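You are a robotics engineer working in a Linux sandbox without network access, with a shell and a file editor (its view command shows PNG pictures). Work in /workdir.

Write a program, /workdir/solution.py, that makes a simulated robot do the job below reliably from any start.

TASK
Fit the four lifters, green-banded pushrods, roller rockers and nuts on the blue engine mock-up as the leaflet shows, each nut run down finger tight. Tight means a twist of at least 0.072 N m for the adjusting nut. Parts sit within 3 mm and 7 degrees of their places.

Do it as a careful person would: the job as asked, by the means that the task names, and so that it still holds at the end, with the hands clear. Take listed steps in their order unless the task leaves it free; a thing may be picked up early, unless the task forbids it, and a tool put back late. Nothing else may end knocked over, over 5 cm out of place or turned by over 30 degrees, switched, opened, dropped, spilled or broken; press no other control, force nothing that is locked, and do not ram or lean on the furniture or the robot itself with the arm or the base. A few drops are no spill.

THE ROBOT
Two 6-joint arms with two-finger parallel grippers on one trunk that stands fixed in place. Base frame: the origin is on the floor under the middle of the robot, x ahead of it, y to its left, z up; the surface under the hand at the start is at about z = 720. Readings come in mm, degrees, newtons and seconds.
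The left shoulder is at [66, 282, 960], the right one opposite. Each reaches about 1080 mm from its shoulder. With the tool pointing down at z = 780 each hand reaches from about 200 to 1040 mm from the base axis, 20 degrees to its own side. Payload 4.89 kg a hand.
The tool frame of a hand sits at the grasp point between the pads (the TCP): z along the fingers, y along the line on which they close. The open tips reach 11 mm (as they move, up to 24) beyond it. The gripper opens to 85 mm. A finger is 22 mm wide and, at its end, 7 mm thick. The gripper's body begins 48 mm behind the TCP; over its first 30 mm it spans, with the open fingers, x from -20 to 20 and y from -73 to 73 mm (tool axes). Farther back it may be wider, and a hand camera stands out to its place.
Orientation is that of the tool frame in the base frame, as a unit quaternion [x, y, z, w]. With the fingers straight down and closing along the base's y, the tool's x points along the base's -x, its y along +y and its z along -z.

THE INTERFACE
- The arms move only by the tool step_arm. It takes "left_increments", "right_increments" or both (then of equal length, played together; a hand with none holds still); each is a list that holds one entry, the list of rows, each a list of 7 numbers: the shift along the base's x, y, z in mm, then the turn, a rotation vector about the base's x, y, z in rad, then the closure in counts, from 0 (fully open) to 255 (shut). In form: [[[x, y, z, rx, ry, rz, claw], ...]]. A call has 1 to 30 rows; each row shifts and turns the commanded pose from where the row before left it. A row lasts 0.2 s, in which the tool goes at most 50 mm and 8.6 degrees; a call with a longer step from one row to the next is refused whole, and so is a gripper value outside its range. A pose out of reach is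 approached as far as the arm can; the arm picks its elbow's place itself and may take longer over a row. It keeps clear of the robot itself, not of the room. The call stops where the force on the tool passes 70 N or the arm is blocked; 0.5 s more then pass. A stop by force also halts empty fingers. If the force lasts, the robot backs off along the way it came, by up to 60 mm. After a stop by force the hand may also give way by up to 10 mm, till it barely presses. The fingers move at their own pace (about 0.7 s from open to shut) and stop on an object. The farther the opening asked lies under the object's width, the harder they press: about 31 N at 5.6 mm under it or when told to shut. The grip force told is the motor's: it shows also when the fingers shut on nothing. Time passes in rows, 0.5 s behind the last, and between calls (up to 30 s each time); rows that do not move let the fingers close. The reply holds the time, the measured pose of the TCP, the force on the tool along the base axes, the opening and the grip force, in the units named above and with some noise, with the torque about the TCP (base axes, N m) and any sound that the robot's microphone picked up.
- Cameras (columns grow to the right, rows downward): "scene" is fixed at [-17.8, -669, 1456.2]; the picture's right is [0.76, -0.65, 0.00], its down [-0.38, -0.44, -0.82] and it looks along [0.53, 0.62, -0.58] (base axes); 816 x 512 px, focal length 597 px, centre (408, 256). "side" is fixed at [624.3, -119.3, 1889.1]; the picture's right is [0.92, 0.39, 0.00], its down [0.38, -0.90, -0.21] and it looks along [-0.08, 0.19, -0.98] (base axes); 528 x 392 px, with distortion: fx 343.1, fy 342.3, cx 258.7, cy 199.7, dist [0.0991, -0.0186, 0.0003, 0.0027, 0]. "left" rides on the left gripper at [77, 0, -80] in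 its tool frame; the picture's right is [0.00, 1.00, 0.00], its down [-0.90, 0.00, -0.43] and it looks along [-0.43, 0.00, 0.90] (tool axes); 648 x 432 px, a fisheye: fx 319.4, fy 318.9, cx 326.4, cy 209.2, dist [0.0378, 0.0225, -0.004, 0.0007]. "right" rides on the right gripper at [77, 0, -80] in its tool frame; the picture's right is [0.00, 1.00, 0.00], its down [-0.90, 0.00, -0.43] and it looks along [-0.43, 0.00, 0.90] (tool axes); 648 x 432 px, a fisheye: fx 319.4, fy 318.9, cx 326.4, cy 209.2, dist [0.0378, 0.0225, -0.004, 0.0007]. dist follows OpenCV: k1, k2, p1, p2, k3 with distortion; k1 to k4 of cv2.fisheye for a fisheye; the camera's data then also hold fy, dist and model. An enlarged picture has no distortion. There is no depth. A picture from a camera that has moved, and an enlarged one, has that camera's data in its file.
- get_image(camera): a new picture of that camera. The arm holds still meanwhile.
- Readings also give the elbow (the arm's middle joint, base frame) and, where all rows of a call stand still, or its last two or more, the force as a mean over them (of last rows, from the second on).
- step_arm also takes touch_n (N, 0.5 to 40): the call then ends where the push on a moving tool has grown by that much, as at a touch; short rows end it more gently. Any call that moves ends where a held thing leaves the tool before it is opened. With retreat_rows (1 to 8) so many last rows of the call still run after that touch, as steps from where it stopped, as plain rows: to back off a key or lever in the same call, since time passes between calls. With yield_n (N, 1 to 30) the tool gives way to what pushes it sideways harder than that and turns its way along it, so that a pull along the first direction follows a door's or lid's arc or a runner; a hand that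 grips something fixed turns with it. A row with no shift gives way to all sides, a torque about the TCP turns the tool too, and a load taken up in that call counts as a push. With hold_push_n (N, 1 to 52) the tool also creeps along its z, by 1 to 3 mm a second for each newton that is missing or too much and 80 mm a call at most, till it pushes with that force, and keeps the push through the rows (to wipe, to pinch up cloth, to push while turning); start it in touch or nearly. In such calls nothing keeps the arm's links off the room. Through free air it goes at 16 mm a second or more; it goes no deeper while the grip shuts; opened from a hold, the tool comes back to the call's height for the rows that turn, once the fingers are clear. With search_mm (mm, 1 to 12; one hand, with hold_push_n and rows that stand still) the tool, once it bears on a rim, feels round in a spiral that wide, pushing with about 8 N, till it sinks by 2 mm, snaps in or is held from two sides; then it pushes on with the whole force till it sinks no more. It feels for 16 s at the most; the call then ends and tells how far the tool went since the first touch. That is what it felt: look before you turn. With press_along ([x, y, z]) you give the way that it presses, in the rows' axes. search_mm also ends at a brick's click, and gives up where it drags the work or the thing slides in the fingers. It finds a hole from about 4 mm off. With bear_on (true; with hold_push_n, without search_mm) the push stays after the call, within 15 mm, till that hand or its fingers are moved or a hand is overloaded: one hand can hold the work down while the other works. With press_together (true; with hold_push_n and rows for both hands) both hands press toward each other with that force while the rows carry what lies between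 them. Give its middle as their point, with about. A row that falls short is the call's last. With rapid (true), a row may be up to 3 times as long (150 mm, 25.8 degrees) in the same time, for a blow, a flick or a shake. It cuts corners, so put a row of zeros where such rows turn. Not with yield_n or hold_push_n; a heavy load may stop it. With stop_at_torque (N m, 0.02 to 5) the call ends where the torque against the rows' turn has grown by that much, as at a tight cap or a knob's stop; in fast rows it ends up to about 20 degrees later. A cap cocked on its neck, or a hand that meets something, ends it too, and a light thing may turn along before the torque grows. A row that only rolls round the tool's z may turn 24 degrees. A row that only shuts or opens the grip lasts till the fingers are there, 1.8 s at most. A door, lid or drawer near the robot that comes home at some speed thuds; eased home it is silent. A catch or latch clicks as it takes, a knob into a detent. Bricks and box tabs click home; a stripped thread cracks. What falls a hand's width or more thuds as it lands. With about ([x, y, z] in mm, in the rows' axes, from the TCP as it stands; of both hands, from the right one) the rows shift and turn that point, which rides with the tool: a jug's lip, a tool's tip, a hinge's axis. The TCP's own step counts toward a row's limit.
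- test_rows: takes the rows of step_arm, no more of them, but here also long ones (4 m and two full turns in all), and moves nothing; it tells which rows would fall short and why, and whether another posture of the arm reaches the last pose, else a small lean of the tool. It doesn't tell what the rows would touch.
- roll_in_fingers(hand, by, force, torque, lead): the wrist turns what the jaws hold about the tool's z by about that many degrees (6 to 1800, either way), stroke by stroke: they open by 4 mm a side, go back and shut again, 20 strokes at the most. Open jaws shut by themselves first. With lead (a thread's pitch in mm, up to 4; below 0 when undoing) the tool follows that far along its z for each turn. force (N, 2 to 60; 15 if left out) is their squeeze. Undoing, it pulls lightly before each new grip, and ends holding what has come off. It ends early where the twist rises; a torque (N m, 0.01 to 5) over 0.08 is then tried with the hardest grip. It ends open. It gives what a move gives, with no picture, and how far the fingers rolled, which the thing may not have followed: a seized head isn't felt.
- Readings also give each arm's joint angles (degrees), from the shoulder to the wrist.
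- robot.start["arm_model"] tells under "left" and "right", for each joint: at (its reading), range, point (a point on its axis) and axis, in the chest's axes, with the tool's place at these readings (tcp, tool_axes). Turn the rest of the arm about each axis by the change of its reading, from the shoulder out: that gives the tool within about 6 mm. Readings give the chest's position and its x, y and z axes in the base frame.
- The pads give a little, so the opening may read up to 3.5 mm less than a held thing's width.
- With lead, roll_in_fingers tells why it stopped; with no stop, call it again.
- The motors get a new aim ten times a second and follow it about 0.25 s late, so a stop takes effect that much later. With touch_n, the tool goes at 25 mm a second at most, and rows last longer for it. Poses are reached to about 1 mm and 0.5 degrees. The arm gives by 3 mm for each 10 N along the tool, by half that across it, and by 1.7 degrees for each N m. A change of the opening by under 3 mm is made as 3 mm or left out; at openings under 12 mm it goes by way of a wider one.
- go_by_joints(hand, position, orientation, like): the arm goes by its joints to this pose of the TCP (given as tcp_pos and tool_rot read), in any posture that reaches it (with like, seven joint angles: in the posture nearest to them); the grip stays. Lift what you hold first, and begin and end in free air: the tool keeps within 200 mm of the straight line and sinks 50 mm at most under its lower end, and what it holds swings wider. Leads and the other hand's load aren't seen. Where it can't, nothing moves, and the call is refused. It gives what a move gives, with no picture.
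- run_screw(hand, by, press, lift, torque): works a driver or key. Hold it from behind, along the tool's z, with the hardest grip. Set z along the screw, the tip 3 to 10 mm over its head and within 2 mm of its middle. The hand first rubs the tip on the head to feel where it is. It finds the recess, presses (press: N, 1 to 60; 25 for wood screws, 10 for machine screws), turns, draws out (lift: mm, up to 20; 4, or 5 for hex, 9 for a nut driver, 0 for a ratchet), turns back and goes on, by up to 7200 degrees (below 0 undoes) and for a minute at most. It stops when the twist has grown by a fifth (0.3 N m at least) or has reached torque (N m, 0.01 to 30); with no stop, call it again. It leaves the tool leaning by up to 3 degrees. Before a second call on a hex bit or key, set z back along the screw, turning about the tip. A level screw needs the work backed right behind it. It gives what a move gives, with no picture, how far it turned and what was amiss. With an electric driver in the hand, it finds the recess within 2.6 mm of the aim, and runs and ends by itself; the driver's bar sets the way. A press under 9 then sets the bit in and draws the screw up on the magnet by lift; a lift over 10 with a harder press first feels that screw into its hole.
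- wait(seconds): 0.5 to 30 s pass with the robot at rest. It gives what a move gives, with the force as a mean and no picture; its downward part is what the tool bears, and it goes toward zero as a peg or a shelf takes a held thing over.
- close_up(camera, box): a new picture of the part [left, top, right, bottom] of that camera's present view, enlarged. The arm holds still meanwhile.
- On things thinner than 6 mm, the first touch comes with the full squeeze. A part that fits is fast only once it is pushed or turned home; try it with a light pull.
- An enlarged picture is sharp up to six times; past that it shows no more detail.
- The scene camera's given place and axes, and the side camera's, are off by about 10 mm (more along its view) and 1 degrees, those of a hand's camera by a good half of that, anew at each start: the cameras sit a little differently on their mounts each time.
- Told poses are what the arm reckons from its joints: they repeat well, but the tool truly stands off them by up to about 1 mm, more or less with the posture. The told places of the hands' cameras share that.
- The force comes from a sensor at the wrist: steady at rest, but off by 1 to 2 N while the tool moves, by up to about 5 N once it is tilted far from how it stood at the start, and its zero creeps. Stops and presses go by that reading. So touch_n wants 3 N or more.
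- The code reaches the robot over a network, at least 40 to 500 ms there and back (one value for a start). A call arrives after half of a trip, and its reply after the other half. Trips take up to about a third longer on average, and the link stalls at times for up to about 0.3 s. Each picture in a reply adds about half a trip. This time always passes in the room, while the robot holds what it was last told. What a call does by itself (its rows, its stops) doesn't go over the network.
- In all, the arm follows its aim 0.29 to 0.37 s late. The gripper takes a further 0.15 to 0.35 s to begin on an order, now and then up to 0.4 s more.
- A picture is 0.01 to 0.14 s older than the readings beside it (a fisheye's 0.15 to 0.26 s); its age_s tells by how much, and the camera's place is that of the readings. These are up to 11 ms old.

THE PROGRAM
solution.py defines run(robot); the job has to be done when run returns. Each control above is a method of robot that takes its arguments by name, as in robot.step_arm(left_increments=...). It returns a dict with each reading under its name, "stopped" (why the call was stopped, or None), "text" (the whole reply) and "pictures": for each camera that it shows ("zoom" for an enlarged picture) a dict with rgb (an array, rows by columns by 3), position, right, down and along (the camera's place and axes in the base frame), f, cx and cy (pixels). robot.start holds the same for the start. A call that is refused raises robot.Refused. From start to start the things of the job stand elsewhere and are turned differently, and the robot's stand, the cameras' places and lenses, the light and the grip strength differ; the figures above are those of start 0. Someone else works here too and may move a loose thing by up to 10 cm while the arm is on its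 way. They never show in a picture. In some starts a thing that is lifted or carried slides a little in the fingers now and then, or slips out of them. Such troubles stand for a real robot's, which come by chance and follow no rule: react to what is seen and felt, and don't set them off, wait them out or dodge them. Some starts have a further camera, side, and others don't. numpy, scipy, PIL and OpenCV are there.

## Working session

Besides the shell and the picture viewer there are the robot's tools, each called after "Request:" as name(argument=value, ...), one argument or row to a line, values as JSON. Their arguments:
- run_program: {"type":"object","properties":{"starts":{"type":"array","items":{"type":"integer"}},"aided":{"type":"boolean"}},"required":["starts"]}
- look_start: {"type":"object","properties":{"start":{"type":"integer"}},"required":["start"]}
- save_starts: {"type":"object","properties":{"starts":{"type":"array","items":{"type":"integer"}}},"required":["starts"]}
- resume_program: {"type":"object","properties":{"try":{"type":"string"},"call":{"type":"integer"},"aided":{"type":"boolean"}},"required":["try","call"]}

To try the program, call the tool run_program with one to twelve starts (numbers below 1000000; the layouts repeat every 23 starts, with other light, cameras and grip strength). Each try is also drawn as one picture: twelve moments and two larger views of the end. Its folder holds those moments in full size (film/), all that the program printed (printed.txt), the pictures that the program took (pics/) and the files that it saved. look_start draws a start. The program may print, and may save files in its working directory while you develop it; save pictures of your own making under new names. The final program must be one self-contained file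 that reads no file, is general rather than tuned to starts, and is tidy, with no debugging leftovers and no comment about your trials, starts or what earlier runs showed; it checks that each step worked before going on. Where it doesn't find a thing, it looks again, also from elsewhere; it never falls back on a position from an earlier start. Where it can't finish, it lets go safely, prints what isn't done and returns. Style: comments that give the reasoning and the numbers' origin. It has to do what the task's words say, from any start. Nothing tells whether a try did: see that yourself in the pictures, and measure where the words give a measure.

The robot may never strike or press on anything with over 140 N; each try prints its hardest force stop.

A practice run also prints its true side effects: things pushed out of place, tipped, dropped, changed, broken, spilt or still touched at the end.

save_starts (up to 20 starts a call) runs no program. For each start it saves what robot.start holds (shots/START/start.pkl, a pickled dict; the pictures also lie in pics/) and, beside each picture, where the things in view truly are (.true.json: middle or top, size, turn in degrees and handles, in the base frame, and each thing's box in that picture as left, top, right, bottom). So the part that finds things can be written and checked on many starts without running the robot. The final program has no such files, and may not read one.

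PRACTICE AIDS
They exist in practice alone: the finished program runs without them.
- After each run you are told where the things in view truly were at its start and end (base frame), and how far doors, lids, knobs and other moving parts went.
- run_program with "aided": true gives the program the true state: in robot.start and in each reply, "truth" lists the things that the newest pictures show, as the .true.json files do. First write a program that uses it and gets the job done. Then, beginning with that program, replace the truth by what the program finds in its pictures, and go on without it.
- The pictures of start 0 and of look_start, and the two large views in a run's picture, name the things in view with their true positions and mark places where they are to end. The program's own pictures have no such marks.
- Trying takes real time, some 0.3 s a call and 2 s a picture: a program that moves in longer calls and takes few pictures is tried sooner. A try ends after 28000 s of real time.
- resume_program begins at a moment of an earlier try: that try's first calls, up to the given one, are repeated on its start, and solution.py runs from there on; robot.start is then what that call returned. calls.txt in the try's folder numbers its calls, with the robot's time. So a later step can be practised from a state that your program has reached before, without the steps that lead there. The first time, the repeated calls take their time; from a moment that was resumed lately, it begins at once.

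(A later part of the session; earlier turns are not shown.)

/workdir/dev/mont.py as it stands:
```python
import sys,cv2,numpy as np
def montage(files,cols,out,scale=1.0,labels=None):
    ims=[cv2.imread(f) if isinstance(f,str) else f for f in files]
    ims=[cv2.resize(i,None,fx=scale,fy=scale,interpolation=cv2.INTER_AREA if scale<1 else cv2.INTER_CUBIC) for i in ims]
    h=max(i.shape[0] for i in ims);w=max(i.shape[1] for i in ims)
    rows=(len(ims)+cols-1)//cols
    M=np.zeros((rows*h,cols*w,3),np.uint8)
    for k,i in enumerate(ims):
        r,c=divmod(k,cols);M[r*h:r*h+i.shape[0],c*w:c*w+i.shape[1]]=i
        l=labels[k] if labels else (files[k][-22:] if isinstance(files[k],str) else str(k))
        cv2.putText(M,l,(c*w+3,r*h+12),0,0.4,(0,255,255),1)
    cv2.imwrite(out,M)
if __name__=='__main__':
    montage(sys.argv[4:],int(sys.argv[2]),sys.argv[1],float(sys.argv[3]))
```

```bash
cd /workdir && ls && ls src dev && wc -l src/*.py dev/*.py && cat src/a_geometry.py src/b_view.py
```

```text
dev
pics
runs
shots
solution.py
src
start0
tmp
dev:
ba0.py
ba1.py
cam0.py
cam1.py
dv.py
e1.py
e2.py
e3.py
e4.py
e5.py
e6.py
e7.py
e8.py
fake.py
mont.py
xlib.py

src:
a_geometry.py
b_view.py
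c_body.py
d_scene.py
e_arm.py
f_coarse.py
g_calib.py
  159 src/a_geometry.py
   62 src/b_view.py
   82 src/c_body.py
   33 src/d_scene.py
  219 src/e_arm.py
   33 src/f_coarse.py
   59 src/g_calib.py
   34 dev/ba0.py
   25 dev/ba1.py
   11 dev/cam0.py
   33 dev/cam1.py
   47 dev/dv.py
   17 dev/e1.py
   35 dev/e2.py
   38 dev/e3.py
   37 dev/e4.py
   28 dev/e5.py
   42 dev/e6.py
   26 dev/e7.py
   94 dev/e8.py
   24 dev/fake.py
   14 dev/mont.py
   63 dev/xlib.py
 1215 total
"""Assemble the valve train of the blue engine mock-up.

The leaflet's order is kept: four lifters into the bores (cup up), four green-banded pushrods
into the lifters and guide forks, four rockers onto the studs (roller on the valve), and four
nuts (hex up), run down finger tight.

The hand cameras are calibrated on the bench and locate the engine. Each part is found in a
survey, measured from close by, and gripped in a way that a clearance model allows both where it
lies and where it goes. A part without such a grip is first set down better. Every step is
checked by feel or in a picture, and is done again where it failed.

Units are mm, degrees and newtons. A pose is a 4 x 4 matrix; sizes come from measuring the
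things in calibrated pictures unless a comment says otherwise.
"""
import itertools

import cv2
import numpy as np
from scipy import ndimage
from scipy.optimize import least_squares
from scipy.spatial.transform import Rotation

X, Y, Z = np.eye(3)
BENCH_Z = 720.0


class Trouble(Exception):
    """A step did not go as planned; the caller decides how to go on."""


# ---------------------------------------------------------------------------------- geometry

def norm(v):
    return np.linalg.norm(v, axis=-1)


def unit(v):
    v = np.asarray(v, float)
    return v / np.maximum(norm(v), 1e-12)[..., None]


def pose(position=(0, 0, 0), axes=np.eye(3)):
    result = np.eye(4)
    result[:3, :3], result[:3, 3] = axes, position
    return result


def shift(x=0.0, y=0.0, z=0.0):
    return pose((x, y, z))


def spin(rotation_vector):
    return cv2.Rodrigues(np.asarray(rotation_vector, float))[0]


def turn(axis, degrees):
    return pose(axes=spin(np.radians(degrees) * axis))


def inverse(frame):
    return pose(-frame[:3, 3] @ frame[:3, :3], frame[:3, :3].T)


def carry(frame, points):
    """Points given in a frame, expressed in the frame's parent."""
    return np.asarray(points, float) @ frame[:3, :3].T + frame[:3, 3]


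def angle(a, b):
    return np.degrees(np.arccos(np.clip(unit(a) @ unit(b), -1, 1)))


def turned(a, b):
    """The angle between the orientations of two poses."""
    return np.degrees(np.arccos(np.clip((np.sum(a[:3, :3] * b[:3, :3]) - 1) / 2, -1, 1)))


def heading(frame):
    return np.degrees(np.arctan2(frame[1, 0], frame[0, 0]))


def aimed(position, z_axis, x_hint):
    """A pose with the given z axis, and its x axis as near to the hint as that allows."""
    z = unit(z_axis)
    y = unit(np.cross(z, x_hint))
    return pose(position, np.column_stack([np.cross(y, z), y, z]))


def ring(radius, z=0.0, count=24):
    a = np.arange(count) * 2 * np.pi / count
    return np.column_stack([radius * np.cos(a), radius * np.sin(a), np.full(count, float(z))])


def lattice(*axes):
    return np.stack(np.meshgrid(*axes, indexing="ij"), -1).reshape(-1, len(axes)).astype(float)


class Solid:
    """A box, or a cylinder along its z axis, that blocks the way and the view."""

    def __init__(self, frame, half, is_round=False):
        self.frame, self.half, self.is_round = frame, np.asarray(half, float), is_round

    def moved(self, frame):
        return Solid(frame @ self.frame, self.half, self.is_round)

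    def local(self, points):
        return (points - self.frame[:3, 3]) @ self.frame[:3, :3]

    def surface(self, spacing):
        """Points all over the surface, about that far apart."""
        steps = [np.linspace(-1, 1, int(np.ceil(2 * half / spacing)) + 1) for half in self.half]
        points = lattice(*steps)
        points = points[np.abs(points).max(1) == 1]
        if self.is_round:
            points[:, :2] = unit(points[:, :2]) * np.abs(points[:, :2]).max(1, keepdims=True)
        return carry(self.frame, points * self.half)

    def hides(self, eye, points, grow=0.0):
        """Whether the lines of sight from the eye to the points cross the solid."""
        start, half = self.local(eye), self.half + grow
        step = self.local(points) - start + 1e-9
        a, b = (-half - start) / step, (half - start) / step
        enter, leave = np.minimum(a, b).max(-1), np.maximum(a, b).min(-1)
        if self.is_round:
            square = np.sum(step[:, :2] ** 2, -1)
            middle = -(step[:, :2] @ start[:2]) / square
            reach = middle ** 2 - (start[:2] @ start[:2] - half[0] ** 2) / square
            reach = np.sign(reach) * np.sqrt(np.abs(reach))
            enter, leave = np.maximum(enter, middle - reach), np.minimum(leave, middle + reach)
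        return (enter < leave) & (enter < 1) & (leave > 0)

    def corners(self, grow=0.0):
        x, y, z = self.half + grow
        if self.is_round:
            return carry(self.frame, np.vstack([ring(x, -z, 16), ring(x, z, 16)]))
        return carry(self.frame, lattice([-x, x], [-y, y], [-z, z]))


def box(xs, ys, zs):
    spans = np.array([xs, ys, zs], float)
    return Solid(pose(spans.mean(1)), np.ptp(spans, axis=1) / 2)


def post(x, y, radius, zs):
    return Solid(shift(x, y, np.mean(zs)), (radius, radius, np.ptp(zs) / 2), True)


def placed(frame, solids):
    return [solid.moved(frame) for solid in solids]


def hidden(eye, points, solids, grow=0.0):
    result = np.zeros(len(points), bool)
    for solid in solids:
        result |= solid.hides(eye, points, grow)
    return result


# ---------------------------------------------------------------------------------- pictures

class View:
    """A picture with its camera. `mount` corrects the told camera pose, in the camera's axes."""

    def __init__(self, picture, mount=np.eye(4)):
        self.rgb = np.ascontiguousarray(picture["rgb"])
        u, _, vt = np.linalg.svd(np.column_stack([picture[k] for k in ("right", "down", "along")]))
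        self.told = pose(picture["position"], u @ vt)
        self.frame = self.told @ mount
        self.focal = np.array([picture["f"], picture.get("fy", picture["f"])], float)
        # The told centre counts from the first pixel's edge, arrays count from its middle.
        self.centre = np.array([picture["cx"], picture["cy"]], float) - 0.5
        self.model, self.dist = picture.get("model"), picture.get("dist")
        self.size = np.array(self.rgb.shape[1::-1])
        self.fingers = []  # solids of the hand that took the picture
        self.cache = {}

    @property
    def eye(self):
        return self.frame[:3, 3]

    def project(self, points):
        q = (points - self.eye) @ self.frame[:3, :3]
        xy = q[..., :2] / np.maximum(q[..., 2:], 1.0)
        if self.model:
            r, k = norm(xy)[..., None] + 1e-9, self.dist
            if self.model == "fisheye":
                t = np.arctan(r)
                xy = xy * t * np.polyval([k[3], k[2], k[1], k[0], 1], t * t) / r
            else:
                xy = xy * np.polyval([k[4], k[1], k[0], 1], np.minimum(r * r, 1.5))
        return xy * self.focal + self.centre

    def sights(self, pixels):
        """Lines of sight of an enlarged (undistorted) picture, in the camera's axes."""
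        xy = (np.asarray(pixels, float) - self.centre) / self.focal
        return unit(np.concatenate([xy, np.ones_like(xy[..., :1])], -1))

    def at_height(self, pixels, z):
        rays = self.sights(pixels) @ self.frame[:3, :3].T
        return self.eye + rays * (z - self.eye[2]) / rays[..., 2:]

    def within(self, pixels, border=2):
        return np.all((pixels >= border) & (pixels <= self.size - 1 - border), -1)

    def scale(self, point):
        """Pixels for each mm at a point."""
        return self.focal[0] / max((point - self.eye) @ self.frame[:3, 2], 1.0)


def sample(image, pixels):
    """Bilinear samples of a float picture at an (n, m, 2) array of pixels."""
    return cv2.remap(image, pixels.astype(np.float32), None, cv2.INTER_LINEAR,
                     borderMode=cv2.BORDER_REPLICATE)




def summit(before, at, after):
    """Where the parabola through three evenly spaced values peaks, counted from the middle one."""
    return np.clip((after - before) / np.maximum(2 * (2 * at - before - after), 1e-9), -1, 1)
```

```bash
cd /workdir && cat src/c_body.py src/d_scene.py src/e_arm.py
```

```text
# ------------------------------------------------------------------------- the robot's own shape

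# The left arm as robot.start["arm_model"] gives it; the right arm is its mirror image.
ARM_BASE = np.array([60.0, 420.0, 960.0])
UPPER_ARM, FOREARM, WRIST_OFFSET, WRIST_LINK, HAND_LENGTH = 425.0, 392.0, 134.0, 100.0, 242.0
# The joints' ranges less a reserve. The elbow keeps off the stretched posture and off 158
# degrees, where the links meet; the fifth joint keeps off the wrist's singular postures.
JOINT_LOW = np.array([-160, -88, 14, -55, 22, -170])
JOINT_HIGH = np.array([160, 105, 154, 262, 158, 170])
DOWN = pose(axes=np.diag([-1.0, 1.0, -1.0]))
HAND_CAMERA = aimed((77, 0, -80), (-0.43, 0, 0.903), Y)
TRUNK = [box((-100, 205), (-560, 560), (0, 800))]


def mirrored(side, frame):
    flip = np.diag([1, 1 if side == "left" else -1, 1, 1])
    return flip @ frame @ flip


def posture(side, tool):
    """The six joint angles for a tool pose, with the elbow up; None where it is out of reach."""
    tool = mirrored(side, tool)
    wrist = tool[:3, 3] - HAND_LENGTH * tool[:3, 2] - ARM_BASE
    radius = np.hypot(wrist[0], wrist[1])
    if radius < WRIST_OFFSET + 25:
        return None
    swing = np.arctan2(wrist[1], wrist[0]) + np.arcsin(WRIST_OFFSET / radius)
    axes = spin(-swing * Z) @ tool[:3, :3] @ DOWN[:3, :3]
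    pitch, roll = np.arctan2(axes[0, 2], axes[2, 2]), np.arctan2(axes[1, 0], axes[1, 1])
    out = np.sqrt(radius ** 2 - WRIST_OFFSET ** 2) - WRIST_LINK * np.cos(pitch)
    up = wrist[2] + WRIST_LINK * np.sin(pitch)
    bend = (out ** 2 + up ** 2 - UPPER_ARM ** 2 - FOREARM ** 2) / (2 * UPPER_ARM * FOREARM)
    elbow = np.arccos(np.clip(bend, -1, 1))
    shoulder = np.arctan2(out, up) - np.arctan2(FOREARM * np.sin(elbow), UPPER_ARM + FOREARM * bend)
    angles = np.degrees([-swing, shoulder, elbow, shoulder + elbow - pitch,
                         np.arccos(np.clip(axes[1, 2], -1, 1)), roll])
    return angles if np.all((angles > JOINT_LOW) & (angles < JOINT_HIGH)) else None


def link_frames(side, angles):
    """The frames of the shoulder, the elbow, the first two wrist joints and the tool."""
    shoulder = pose(ARM_BASE) @ turn(Z, -angles[0]) @ turn(Y, angles[1])
    elbow = shoulder @ shift(z=UPPER_ARM) @ turn(Y, angles[2])
    first = elbow @ shift(z=FOREARM) @ turn(Y, -angles[3])
    second = first @ shift(WRIST_LINK, -WRIST_OFFSET) @ turn(X, angles[4] - 90)
    tool = second @ turn(Z, angles[5]) @ DOWN @ shift(z=HAND_LENGTH)
    return [mirrored(side, frame) for frame in (shoulder, elbow, first, second, tool)]


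def links(side, angles):
    """The arm as capsules: (one end, other end, radius)."""
    shoulder, elbow, first, second, _ = link_frames(side, angles)
    inward = -1 if side == "left" else 1
    spans = [(shoulder, (0, 138, 0), (0, 138, UPPER_ARM), 62),
             (elbow, (0, 138, 0), (0, 0, 0), 62),
             (elbow, (0, 7, 0), (0, 7, FOREARM), 48),
             (first, (0, -10, 0), (0, WRIST_OFFSET, 0), 45),
             (first, (-15, WRIST_OFFSET, 0), (WRIST_LINK, WRIST_OFFSET, 0), 45),
             (second, (0, 0, 20), (0, 0, -70), 43)]
    return [(*carry(frame, np.array([a, b]) * (1, inward, 1)), radius)
            for frame, a, b, radius in spans]


def fingertip(gap):
    """How far the tips reach beyond the TCP: the fingers swing on links 57 mm long."""
    return np.sqrt(57.15 ** 2 - (gap / 2 - 5.2) ** 2) - 32.5


def hand_solids(gap):
    """The gripper at an opening, in the tool frame: first the fingers' four solids."""
    tip, pad = fingertip(gap), gap / 2
    paired = [(11, (pad, pad + 7), (tip - 38, tip)),
              (8, (pad + 6, pad + 12.5), (tip - 40, tip - 7)),
              (14, (pad, pad + 24), (tip - 52, tip - 38)),
              (19, (0, 38 + 0.8 * pad), (tip - 68, tip - 50)),
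              (19, (0, 62 + 0.27 * pad), (-100, tip - 66 + 0.4 * pad))]
    solids = [box((-half, half), np.multiply(ys, sign), zs)
              for half, ys, zs in paired for sign in (1, -1)]
    return solids + [post(0, 0, 39, (-200, -100)), box((-55, -30), (-20, 20), (-124, -84)),
                     box((30, 101), (-17, 17), (-128, -82))]


# ---------------------------------------------------------------------------------- the bench

# The engine's frame lies on the bench under the middle of the row of studs; x runs from the
# lifter bores to the valves. Each station has a bore, a guide fork, a stud and a valve.
STATIONS = (76.0, 34.0, -34.0, -76.0)
BORE_X, BORE_TOP, VALVE_X, STUD_TOP = -53.0, 73.5, 30.8, 274.0
BLUE_BLOCK = [box((-80, -20), (-120, 120), (8, 66)), box((-23, 112), (-120, 120), (8, 150))]
HEAD = box((-22, 100), (-122, 122), (150, 224))
BASE_PLATE = box((-92, 122), (-144, 144), (0, 8))
CAMSHAFT = Solid(shift(BORE_X, 0, 31) @ turn(X, 90), (15, 15, 133), True)
ENGINE = [BASE_PLATE, HEAD, CAMSHAFT, *BLUE_BLOCK]
ENGINE += [post(x, y, 7.5, (8, 14)) for x in (-82, 112) for y in (-134, 134)]
ENGINE += [box((-38, 10), (y - 33, y + 33), (222, 226)) for y in (-55, 55)]
ENGINE += [solid for y in STATIONS for solid in (post(BORE_X, y, 19, (60, BORE_TOP)),
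                                                 post(0, y, 4.8, (225, STUD_TOP)),
                                                 post(VALVE_X, y, 15, (215, 259)),
                                                 post(VALVE_X, y, 4, (259, 264)))]
BENCH = box((-172, 530), (-1500, 1500), (-60, 0))


def leaflet(x, ys, z, length):
    """A leaflet that leans back by 27 degrees, with the stand behind it."""
    return box((0, 120), ys, (0, length)).moved(shift(x, 0, z) @ turn(Y, 27))


FURNITURE = [box((500, 900), (-1500, 1500), (0, 1500)),
             box((215, 500), (-255, 255), (0, 190)), leaflet(235, (-225, 225), 187, 305),
             leaflet(225, (-950, -415), 0, 370), leaflet(225, (490, 1500), 0, 370),
             box((-110, 190), (-600, -400), (0, 60)), box((-110, 190), (-950, -580), (0, 130)),
             box((-140, 160), (430, 700), (0, 80)), box((-140, 200), (650, 1500), (0, 250)),
             box((-90, 220), (150, 360), (0, 50)), box((60, 220), (150, 360), (0, 185))]


# ------------------------------------------------------------------------------------- moving

class Room:
    """The solids to keep clear of, stacked so that many distances are had at once."""

    def __init__(self, solids):
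        self.solids = solids
        frames = np.array([solid.frame for solid in solids])
        self.origins, self.axes = frames[:, None, :3, 3], frames[:, :3, :3]
        self.half = np.array([solid.half for solid in solids])[:, None]
        self.is_round = np.array([solid.is_round for solid in solids])

    def distances(self, points, which=slice(None)):
        """Signed distances: a row for each solid, a column for each point."""
        q, is_round = np.abs((points - self.origins[which]) @ self.axes[which]), self.is_round[which]
        q[is_round, :, 0], q[is_round, :, 1] = np.hypot(q[is_round, :, 0], q[is_round, :, 1]), 0
        x, y, z = np.moveaxis(q - self.half[which], -1, 0)
        outside = np.sqrt(np.maximum(x, 0) ** 2 + np.maximum(y, 0) ** 2 + np.maximum(z, 0) ** 2)
        return outside + np.minimum(np.maximum(np.maximum(x, y), z), 0)

    def clearance(self, cloud, frame=np.eye(4), enough=70.0):
        """The least distance of a cloud from the solids; clusters far from them are skipped."""
        rough = self.distances(carry(frame, cloud.middles))
        near = rough - cloud.reaches < min(enough, rough.min())
        if not near.any():
            return enough
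        chosen = near.any(0)[cloud.cluster]
        fine = self.distances(carry(frame, cloud.points[chosen]), near.any(1))
        return min(enough, (fine - cloud.radii[chosen]).min())


class Cloud:
    """A moving body as clusters of balls, given as pairs (middle points, radius)."""

    def __init__(self, clusters):
        self.points = np.vstack([points for points, _ in clusters])
        self.cluster = np.repeat(np.arange(len(clusters)), [len(points) for points, _ in clusters])
        self.radii = np.array([radius for _, radius in clusters], float)[self.cluster]
        self.middles = np.array([points.mean(0) for points, _ in clusters])
        self.reaches = np.array([norm(points - points.mean(0)).max() + radius
                                 for points, radius in clusters])


def hand_cloud(gap, load=()):
    """The hand with what it holds. Behind the fingers the model is coarse and gets 3 mm more."""
    solids = hand_solids(gap)
    return Cloud([(solid.surface(6), 0) for solid in [*solids[:4], *load]]
                 + [(solid.surface(12), 3) for solid in solids[4:]])


def capsules(spans):
    return [Solid(aimed((a + b) / 2, b - a, (0.3, 0.5, 0.7)), (r, r, norm(b - a) / 2 + r), True)
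            for a, b, r in spans]


def between(a, b, share):
    """The pose at a share of the straight way from a to b."""
    swing = Rotation.from_matrix(b[:3, :3] @ a[:3, :3].T).as_rotvec()
    return pose(a[:3, 3] + share * (b - a)[:3, 3], spin(share * swing) @ a[:3, :3])


class Planner:
    """Finds free ways for one arm, with one opening and load, through one room."""

    MARGIN = 10.0  # kept on the way, as the arm lags behind its aim and rounds corners
    LEVERS = np.array([11, 11, 8, 5, 4, 2])  # about how many mm a degree of each joint moves

    def __init__(self, side, room, gap, load=()):
        self.side, self.room, self.hand = side, room, hand_cloud(gap, load)
        self.random = np.random.default_rng(0)

    def tool(self, angles):
        return link_frames(self.side, angles)[-1]

    def clearance(self, tool, enough=70.0):
        angles = posture(self.side, tool)
        if angles is None:
            return -np.inf
        least = self.room.clearance(self.hand, tool, enough)
        if least < -5:
            return least
        spans = links(self.side, angles)
        arm = Cloud([(np.linspace(a, b, int(norm(b - a) / 30) + 2), r + 8) for a, b, r in spans[1:]])
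        return min(least, self.room.clearance(arm, enough=enough),
                   Room(capsules(spans[:3])).clearance(self.hand, tool, enough + 15) - 15)

    def is_free(self, a, b, ends):
        """Whether the way between two postures keeps the margin, which shrinks near the ends."""
        count = int(norm((b - a) * self.LEVERS) / 10) + 2
        for angles in self.random.permutation(np.linspace(a, b, count + 1)[1:]):
            needed = min(self.MARGIN, *(had - 0.7 + 0.04 * norm((angles - end) * self.LEVERS)
                                        for end, had in ends))
            if self.clearance(self.tool(angles), self.MARGIN) < needed:
                return False
        return True

    def route(self, start, goal, tries=500):
        """Postures that lead from one tool pose to another, or None.

        A tree of free moves grows from either end, mostly upward, until the two can be joined.
        """
        roots = [posture(self.side, tool) for tool in (start, goal)]
        if any(root is None for root in roots):
            return None
        ends = [(root, self.clearance(tool)) for root, tool in zip(roots, (start, goal))]
        if self.is_free(*roots, ends):
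            return roots
        trees = [[[root]] for root in roots]
        for attempt in range(tries):
            mine, other = trees[attempt % 2], trees[1 - attempt % 2]
            branch = mine[-1 if attempt < 10 else self.random.integers(len(mine))]
            tool = self.tool(branch[-1])
            if attempt < 10:
                tool = shift(z=70) @ tool
            else:
                size = self.random.choice([0.15, 0.4, 1.0])
                way = self.random.normal(0, 40, 3) + self.random.random(2) @ [90 * Z, -90 * tool[:3, 2]]
                swing = self.random.normal(0, 0.25, 3) + self.random.normal(0, 0.6) * tool[:3, 2]
                tool = pose(tool[:3, 3] + size * way, spin(size * swing) @ tool[:3, :3])
            angles = posture(self.side, tool)
            if angles is None or not self.is_free(branch[-1], angles, ends):
                continue
            mine.append(branch + [angles])
            highest = max(other, key=lambda way: self.tool(way[-1])[2, 3])
            nearest = min(other, key=lambda way: norm((way[-1] - angles) * self.LEVERS))
            for rest in [nearest] + [highest] * (highest is not nearest):
                if self.is_free(angles, rest[-1], ends):
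                    way = mine[-1] + rest[::-1]
                    return self.shortened(way[::-1] if attempt % 2 else way, ends)
        return None

    def shortened(self, way, ends):
        result, i = [way[0]], 0
        while i < len(way) - 1:
            i = next(j for j in range(len(way) - 1, i, -1)
                     if j == i + 1 or self.is_free(way[i], way[j], ends))
            result.append(way[i])
        return result

    def paced(self, way):
        """A tool pose for each row along the way: the less room there is, the shorter the row."""
        poses = [self.tool(way[0])]
        for a, b in zip(way, way[1:]):
            share = 0.0
            while share < 1:
                stride = np.clip(5 + 0.55 * self.clearance(poses[-1]), 6, 42)
                ahead = self.tool(a + (share + 0.001) * (b - a))
                moved, swung = norm((ahead - poses[-1])[:3, 3]), turned(ahead, poses[-1])
                rows = max((moved + 1.5 * swung) / stride, swung / 7.8, 1e-6)
                share = min(1.0, share + 0.001 / rows)
                poses.append(self.tool(a + share * (b - a)))
        return poses[1:]


class Arm:
    """One arm with its gripper and camera."""

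    def __init__(self, robot, side):
        self.robot, self.side, self.reply = robot, side, robot.start
        self.mount = np.eye(4)  # how the camera truly sits, against where it is told to be
        self.aim = self.tool  # the commanded pose, from which rows count
        self.closure = 0

    def reading(self, name):
        return self.reply[f"{self.side}_{name}"]

    @property
    def tool(self):
        return pose(self.reading("tcp_pos"), Rotation.from_quat(self.reading("tool_rot")).as_matrix())

    @property
    def gap(self):
        return self.reading("finger_gap")

    def solids(self):
        angles = np.delete(self.reading("joint angles"), 2)
        spans = [(a, b, r + 15) for a, b, r in links(self.side, angles)]
        return capsules(spans) + [post(0, 0, 115, (-200, 40)).moved(self.tool)]

    def follow(self, poses, **options):
        """Plays a row for each pose. Gives why the robot stopped early, or None."""
        for first in range(0, len(poses), 30):
            rows = []
            for target in poses[first:first + 30]:
                swing = Rotation.from_matrix(target[:3, :3] @ self.aim[:3, :3].T).as_rotvec()
                rows.append([*(target - self.aim)[:3, 3].tolist(), *swing.tolist(), self.closure])
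                self.aim = target
            self.reply = self.robot.step_arm(**{f"{self.side}_increments": [rows]}, **options)
            stopped = self.reply["stopped"]
            if any("out of reach" in key for key in self.reply):
                stopped = "out of reach"
            if stopped or "hold_push_n" in options:
                self.aim = self.tool
                return stopped
        return None

    def go(self, planner, way):
        poses = planner.paced(way)
        stopped = self.follow(poses + poses[-1:] * 2)  # two still rows let the arm settle
        if stopped:
            raise Trouble(f"the {self.side} arm stopped on its way: {stopped}")

    def set_gap(self, gap):
        self.closure = int(np.clip(round(3 * (85 - gap)), 0, 255))
        self.follow([self.aim])

    def picture(self, point, width):
        """An enlarged picture that shows so many mm around a point."""
        camera = self.robot.start["pictures"][self.side]
        q = carry(inverse(self.tool @ HAND_CAMERA @ self.mount), point)
        middle = (camera["cx"], camera["cy"]) + camera["f"] * unit(q[:2]) * np.radians(angle(q, Z))
        half = np.clip(camera["f"] * np.arctan(width / 2 / norm(q)), 50, 200)
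        middle = np.clip(middle, half, np.array(camera["rgb"].shape[1::-1]) - half)
        corners = [int(value) for value in (*(middle - half), *(middle + half))]
        view = View(self.robot.close_up(camera=self.side, box=corners)["pictures"]["zoom"], self.mount)
        view.fingers = placed(self.tool, hand_solids(self.gap)[:8])
        return view
```

```bash
cd /workdir && cat src/f_coarse.py src/g_calib.py dev/dv.py dev/e8.py dev/fake.py
```

```text
# ---------------------------------------------------------------------------- finding the engine

def on_bench(x, y, yaw):
    return shift(x, y, BENCH_Z) @ turn(Z, yaw)


def find_blue_engine(views):
    """The engine's frame to about 20 mm and 10 degrees: where its block covers the most blue."""
    maps = []
    for view in views:
        r, g, b = np.moveaxis(cv2.blur(view.rgb, (3, 3))[::3, ::3].astype(np.float32), -1, 0)
        # A miss counts little, as an arm may be in the way.
        maps.append(np.where((b > 1.6 * r + 5) & (b > 1.25 * g), 1, -0.4).astype(np.float32))
    corners = np.array([solid.corners() for solid in (*BLUE_BLOCK, HEAD)])

    def blue_area(place):
        frame, total = on_bench(*place), 0.0
        for view, blue in zip(views, maps):
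            painted = np.zeros(blue.shape, np.float32)
            outlines = np.clip(view.project(carry(frame, corners)) / 3, -999, 999)
            for outline, colour in zip(np.int32(16 * outlines), (1, 1, 0)):
                cv2.fillConvexPoly(painted, cv2.convexHull(outline), colour, shift=4)
            total += np.vdot(painted, blue) * (3 * norm(frame[:3, 3] - view.eye) / view.focal[0]) ** 2
        return total

    places = lattice(np.arange(300, 950, 40), np.arange(-700, 700, 40), np.arange(-80, 81, 40))
    best = sorted(places, key=blue_area)[-4:]
    for size in (16, 8, 4):
        best = [max(place + size * lattice(*[np.arange(-2, 3)] * 3), key=blue_area) for place in best]
    place = max(best, key=blue_area)
    return on_bench(*place), blue_area(place)


def bench_texture(view, engine, xs, ys):
    """The wood grain as seen from straight above, and where the picture shows the bench."""
    points = carry(engine, lattice(xs, ys, [0])).reshape(len(xs), len(ys), 3)
    grey = np.log(sample(cv2.GaussianBlur(view.rgb.sum(2, np.float32), (0, 0), 1), view.project(points)) + 20)
    coarse = points[::8, ::8].reshape(-1, 3)
    shown = view.within(view.project(coarse), 12)
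    shown &= ~hidden(view.eye, coarse, placed(engine, ENGINE[:5]) + view.fingers, 5)
    shown = np.kron(shown.reshape(points[::8, ::8].shape[:2]), np.ones((8, 8), bool))
    # Clipping keeps strong edges, which belong to things above the bench, from ruling a match.
    return np.clip(grey - cv2.GaussianBlur(grey, (0, 0), 3), -0.04, 0.04), shown


def calibrate(views, engine):
    """How a hand camera truly sits: all its pictures must lay the wood grain in the same place.

    Gives the correction of the told camera pose, and how many patches of grain agree with it.
    """
    xs, ys, size = np.arange(-200, 280), np.arange(-480, 480), 32
    told = np.array([view.told for view in views])
    fit = np.zeros(7)  # the camera's shift and turn, and the bench's height

    def mount(x):
        return pose(x[:3], spin(np.radians(x[3:6])))

    def misses(x):
        frames = (told @ mount(x))[pairs]
        rays = np.einsum("nkij,nkj->nki", frames[..., :3, :3], sights)
        hits = frames[..., :2, 3] + rays[..., :2] * (BENCH_Z + x[6] - frames[..., 2:3, 3]) / rays[..., 2:]
        return hits[:, 0] - hits[:, 1]

    for reach, scales in ((28, (6, 2)), (5, (1, 0.4)), (3, (0.4,))):
        textures = [bench_texture(view, engine, xs, ys) for view in views]
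        pairs, sights = [], []
        for u, v in itertools.product(range(30, len(xs) - 62, 16), range(30, len(ys) - 62, 16)):
            seeing = [i for i, (_, shown) in enumerate(textures) if shown[u:u + size, v:v + size].all()]
            for i, j in itertools.combinations(seeing, 2):
                if norm(views[i].eye - views[j].eye) < 30:
                    continue
                field = textures[j][0][u - reach:u + size + reach, v - reach:v + size + reach]
                match = cv2.matchTemplate(field, textures[i][0][u:u + size, v:v + size], cv2.TM_CCOEFF_NORMED)
                a, b = np.unravel_index(match.argmax(), match.shape)
                if match[a, b] > 0.7 and 0 < min(a, b) and max(a, b) < 2 * reach:
                    here = np.array([xs[u] + size / 2, ys[v] + size / 2, 0])
                    there = here + (a - reach + summit(*match[a - 1:a + 2, b]),
                                    b - reach + summit(*match[a, b - 1:b + 2]), 0)
                    pairs.append((i, j))
                    sights.append([views[k].sights(views[k].project(carry(engine, point)))
                                   for k, point in ((i, here), (j, there))])
        if len(pairs) < 30:
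            return np.eye(4), 0
        pairs, sights = np.array(pairs), np.array(sights)
        for scale in scales:
            fit = least_squares(lambda x: misses(x).ravel(), fit, loss="cauchy", f_scale=scale).x
        for view in views:
            view.frame = view.told @ mount(fit)
    DBG.append((fit,len(pairs),np.median(norm(misses(fit)))))
    return mount(fit), np.sum(norm(misses(fit)) < 1)
import glob,pickle,sys,time,os,json
sys.path.insert(0,'/workdir/dev')
for _f in sorted(glob.glob('/workdir/src/*.py')): exec(compile(open(_f).read(),_f,'exec'))
from mont import montage
np.set_printoptions(precision=2,suppress=True,linewidth=170)
def load(f): return pickle.load(open(f,'rb'))
M0=pose((-6.21,0.52,11.98),spin(np.radians([-0.03,-0.98,0.1])))
def canvas(v,k=1,g=.7):
    return cv2.resize((255*(v.rgb[:,:,::-1]/255.)**g).astype(np.uint8),None,fx=k,fy=k,interpolation=cv2.INTER_CUBIC)
def line(im,v,a,b,col,k=1):
    P=np.linspace(a,b,30);P=P[(P-v.eye)@v.frame[:3,2]>30]
    if len(P)>1: cv2.polylines(im,[np.int32(np.clip((v.project(P)+.5)*k-.5,-9000,9000)*16)],False,col,1,cv2.LINE_AA,4)
def draw(im,v,solids,k=1,col=(0,255,0)):
    for s in solids:
        c=s.corners()
        E=[(i,(i+1)%16) for i in range(16)]+[(16+i,16+(i+1)%16) for i in range(16)]+[(i,i+16) for i in range(0,16,4)] if s.is_round else [(i,i^b) for i in range(8) for b in(1,2,4) if i<i^b]
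        for i,j in E: line(im,v,c[i],c[j],col,k)
    return im
def ray(v,u,w):
    if v.model=='fisheye':
        K=np.array([[v.focal[0],0,v.centre[0]],[0,v.focal[1],v.centre[1]],[0,0,1]])
        d=unit(np.r_[cv2.fisheye.undistortPoints(np.array([[[u,w]]],float),K,np.array(v.dist))[0,0],1])
    else: d=v.sights([u,w])
    return v.eye,v.frame[:3,:3]@d
def tri(rays):
    A=sum(np.eye(3)-np.outer(d,d) for o,d in rays); b=sum((np.eye(3)-np.outer(d,d))@o for o,d in rays)
    P=np.linalg.solve(A,b); return P,np.array([np.linalg.norm(np.cross(P-o,d)) for o,d in rays])
def plane(v,F,axes,ra,rb,c,res=.5,step=20,g=.7):
    a=np.arange(ra[0],ra[1],res);b=np.arange(rb[0],rb[1],res)
    P=np.zeros((len(b),len(a),3));P[...,axes[0]]=a[None];P[...,axes[1]]=b[:,None];P[...,3-sum(axes)]=c
    im=cv2.remap(canvas(v,1,g),v.project(carry(F,P)).astype(np.float32),None,cv2.INTER_CUBIC)
    if step:
        o=im.copy()
        for t in np.arange(np.ceil(ra[0]/step)*step,ra[1],step): u=int(round((t-ra[0])/res));cv2.line(o,(u,0),(u,9999),(0,255,0));cv2.putText(im,'%g'%t,(u-8,24),0,.35,(0,255,255));cv2.putText(o,'%g'%t,(u-8,24),0,.35,(0,255,255))
        for t in np.arange(np.ceil(rb[0]/step)*step,rb[1],step): u=int(round((t-rb[0])/res));cv2.line(o,(0,u),(9999,u),(0,255,0));cv2.putText(im,'%g'%t,(0,u),0,.35,(0,255,255));cv2.putText(o,'%g'%t,(0,u),0,.35,(0,255,255))
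        im=cv2.addWeighted(im,.75,o,.25,0)
    return im
def mkview(d):
    v=View.__new__(View);v.__dict__.update(d);v.fingers=[Solid(**f) for f in d['fingers']];v.cache={};return v
def data(n):
    f=sorted(glob.glob(f'runs/*_start{n}/data.pkl'))[0];D=load(f)
    D['views']=[(t,s,mkview(v),p) for t,s,v,p in D['views']]
    if os.path.exists(f'tmp/cal{n}.pkl'): D.update(load(f'tmp/cal{n}.pkl'))
    for t,s,v,p in D['views']: v.frame=v.told@D['mounts'][s]
    return D
def sel(D,tags=('survey','engine'),side=None): return [v for t,s,v,p in D['views'] if t in tags and side in(None,s)]
DBG=[];NS=[1,2,3,4,5,6,7,8,9,10,12,13,15,17,18,20]

import pickle,time
def calibrate(views):
    sift, features = cv2.SIFT_create(2000, contrastThreshold=0.012), []
    for view in views:
        points, descriptors = sift.detectAndCompute(cv2.cvtColor(view.rgb, cv2.COLOR_RGB2GRAY), None)
        features.append((view.sights([point.pt for point in points]), descriptors))
    pairs, sights = [], []
    for (i, a), (j, b) in itertools.combinations(enumerate(features), 2):
        if norm((views[i].told - views[j].told)[:3, 3]) > 40:
            for best, second in cv2.BFMatcher().knnMatch(a[1], b[1], k=2):
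                if best.distance < 0.72 * second.distance:
                    pairs.append((i, j))
                    sights.append((a[0][best.queryIdx], b[0][best.trainIdx]))
    pairs, sights = np.array(pairs), np.array(sights)
    def misses(x):
        frames = (np.array([view.told for view in views]) @ pose(x[:3], spin(np.radians(x[3:]))))[pairs]
        rays = np.einsum("nkij,nkj->nki", frames[..., :3, :3], sights)
        return np.sum(unit(np.cross(rays[:, 0], rays[:, 1])) * (frames[:, 1] - frames[:, 0])[:, :3, 3], 1)
    x = np.zeros(6)
    for scale in (3, 1, 0.4):
        x = least_squares(misses, x, loss="cauchy", f_scale=scale).x

    return pose(x[:3], spin(np.radians(x[3:])))

DIRECTIONS = np.vstack([Z] + [unit(ring(np.tan(np.radians(lean)), 1, 12)) for lean in (12, 24, 36, 48)])

class Job:
    def __init__(self, robot):
        self.robot=robot
        self.arms=[Arm(robot,s) for s in('left','right')]
        self.engine,_=find_blue_engine([View(p) for p in robot.start['pictures'].values()])
        self.saved=[]
    def solids(self): return placed(self.engine,ENGINE+FURNITURE+[BENCH])+TRUNK
    def planner(self,arm):
        other,=[a for a in self.arms if a is not arm]
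        return Planner(arm.side,Room(self.solids()+other.solids()),arm.gap)
    def park(self,arm):
        goal=mirrored(arm.side,shift(380,500,1200)@DOWN)
        if norm((goal-arm.tool)[:3,3])>10:
            p=self.planner(arm);arm.go(p,p.route(arm.aim,goal))
    def view_from(self,arm,point,eye,roll=None,leeway=20,blockers=()):
        other,=[a for a in self.arms if a is not arm]
        now=posture(arm.side,arm.aim);options=[]
        for d in [unit(eye-point),*DIRECTIONS]:
            off=angle(d,eye-point);e=point+d*norm(eye-point)
            if off>leeway or hidden(e,point+ring(12,5,6),blockers).any(): continue
            for r in range(-180,180,30):
                tool=aimed(e,-d,(self.engine@turn(Z,r))[:3,1])@turn(X,-8)@inverse(HAND_CAMERA@arm.mount)
                q=posture(arm.side,tool)
                if q is not None: options.append((3*off+(0.3*norm(q-now) if roll is None else .5*abs(r-roll)),tool))
        if not options: return False
        self.park(other);p=self.planner(arm)
        for _,tool in sorted(options,key=lambda o:o[0]):
            if p.clearance(tool)>25:
                way=p.route(arm.aim,tool)
                if way:
                    arm.go(p,way);self.err.append(np.r_[(arm.tool-tool)[:3,3],turned(arm.tool,tool)]);return True
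        return False
    def snap(self,arm,point,width,tag):
        v=arm.picture(point,width);self.saved.append((tag,arm.side,v,point));return v

def run(robot):
    j=Job(robot);E=j.engine;j.err=[];truth=robot.start['truth'];t0=time.process_time()
    todo=[]
    for s,arm in zip((1,-1,0),j.arms+j.arms[:1]):
        both=[((-70,s*270,0),330),((130,s*270,0),330)]
        if s: todo=[((-90,s*270,420),0,both),((30,s*430,400),-60*s,both),((170,s*280,420),60*s,both),((165,s*70,500),90*s,[((170,0,0),340),((30,0,240),280)]),((-150,s*70,450),0,[((-100,0,0),340),((20,0,240),280)])]+todo
        left=[]
        for eye,roll,shots in todo:
            e=carry(E,eye);P=carry(E,[p for p,w in shots]);mid=e+unit(unit(P-e).mean(0))*400
            if j.view_from(arm,mid,e,roll,35):
                for (p,w),q in zip(shots,P): j.snap(arm,q,w,'engine' if p[2] else 'survey')
            else: left.append((eye,roll,shots));print('cannot',arm.side,eye)
        todo=left
    print('survey',max(a.reply['clock'] for a in j.arms),time.process_time()-t0)
    for arm in j.arms:
        V=[v for t,s,v,p in j.saved if s==arm.side]
        if len(V)>3: arm.mount=calibrate(V)
    truth=j.arms[1].reply['truth']
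    parts=[t for t in truth if 'rod' not in t['name']]
    parts.sort(key=lambda t:('lifter' in t['name'],t['centre'][1]))
    for n,t in enumerate(parts):
        p=np.array(t['centre'])
        for k,d in enumerate([Z,(.45,.45,1),(-.45,-.45,1)]):
            for arm in (j.arms if 'lifter' in t['name'] else j.arms[::-1]):
                if j.view_from(arm,p,p+unit(d)*(230 if k else 280),None,30,placed(E,ENGINE[1:5])) or j.view_from(arm,p,p+unit(d)*400,None,30,placed(E,ENGINE[1:5])):
                    j.snap(arm,p,120 if 'rocker' in t['name'] else 90,f'part{n}');break
            else: print('no view',t['name'],k,carry(inverse(E),p).round())
    arm=j.arms[0];log=[]
    for d in [0,0,.3,.3,.3,-.3,-.3,-.3,-.3,1,0]:
        arm.follow([shift(0,d,0)@arm.aim]);log.append((arm.tool-arm.aim)[:3,3].round(1).tolist())
    print(np.abs(j.err).mean(0).round(2),np.abs(j.err).max(0).round(2),time.process_time()-t0)
    pickle.dump(dict(E=E,truth=truth,parts=parts,end=arm.reply['truth'],err=j.err,mounts={a.side:a.mount for a in j.arms},views=[(t,s,dict(v.__dict__,fingers=[f.__dict__ for f in v.fingers]),p) for t,s,v,p in j.saved]),open('data.pkl','wb'))
exec(open('/workdir/dev/dv.py').read())
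class Fake:
    Refused=KeyError
    def __init__(s,n):
        s.start=load(f'shots/{n}/start.pkl');s.st=dict(s.start);s.st['stopped']=None;s.n=0
        T={}
        for f in glob.glob(f'shots/{n}/pics/*.true.json'):
            d=json.load(open(f))
            for t in [v for v in d.values() if isinstance(v,list)][0]: T[str(t['centre'])]=t
        s.start['truth']=s.st['truth']=list(T.values());s.z=load('runs/005_start0/r_sz00.pkl')
    def step_arm(s,**k):
        s.st=dict(s.st);s.n+=1
        for h in('left','right'):
            for r in k.get(h+'_increments',[[]])[0]:
                assert norm(r[:3])<=50 and np.degrees(norm(r[3:6]))<=8.6,r
                s.st[h+'_tcp_pos']=np.add(s.st[h+'_tcp_pos'],r[:3]);R=Rotation.from_rotvec(r[3:6])*Rotation.from_quat(s.st[h+'_tool_rot']);s.st[h+'_tool_rot']=R.as_quat()
                s.st[h+'_joint angles']=np.insert(posture(h,pose(s.st[h+'_tcp_pos'],R.as_matrix())),2,0);s.st['clock']+=.2
        s.st['clock']+=.8
        return s.st
    def close_up(s,**k): return {'pictures':{'zoom':s.z}}
if __name__=='__main__':
    exec(open(sys.argv[1]).read());calibrate=lambda v:np.eye(4);pickle.dump=lambda *a:0
    for n in sys.argv[2:]:
        r=Fake(int(n));print('--',n);run(r);print(r.st['clock'],r.n)
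```

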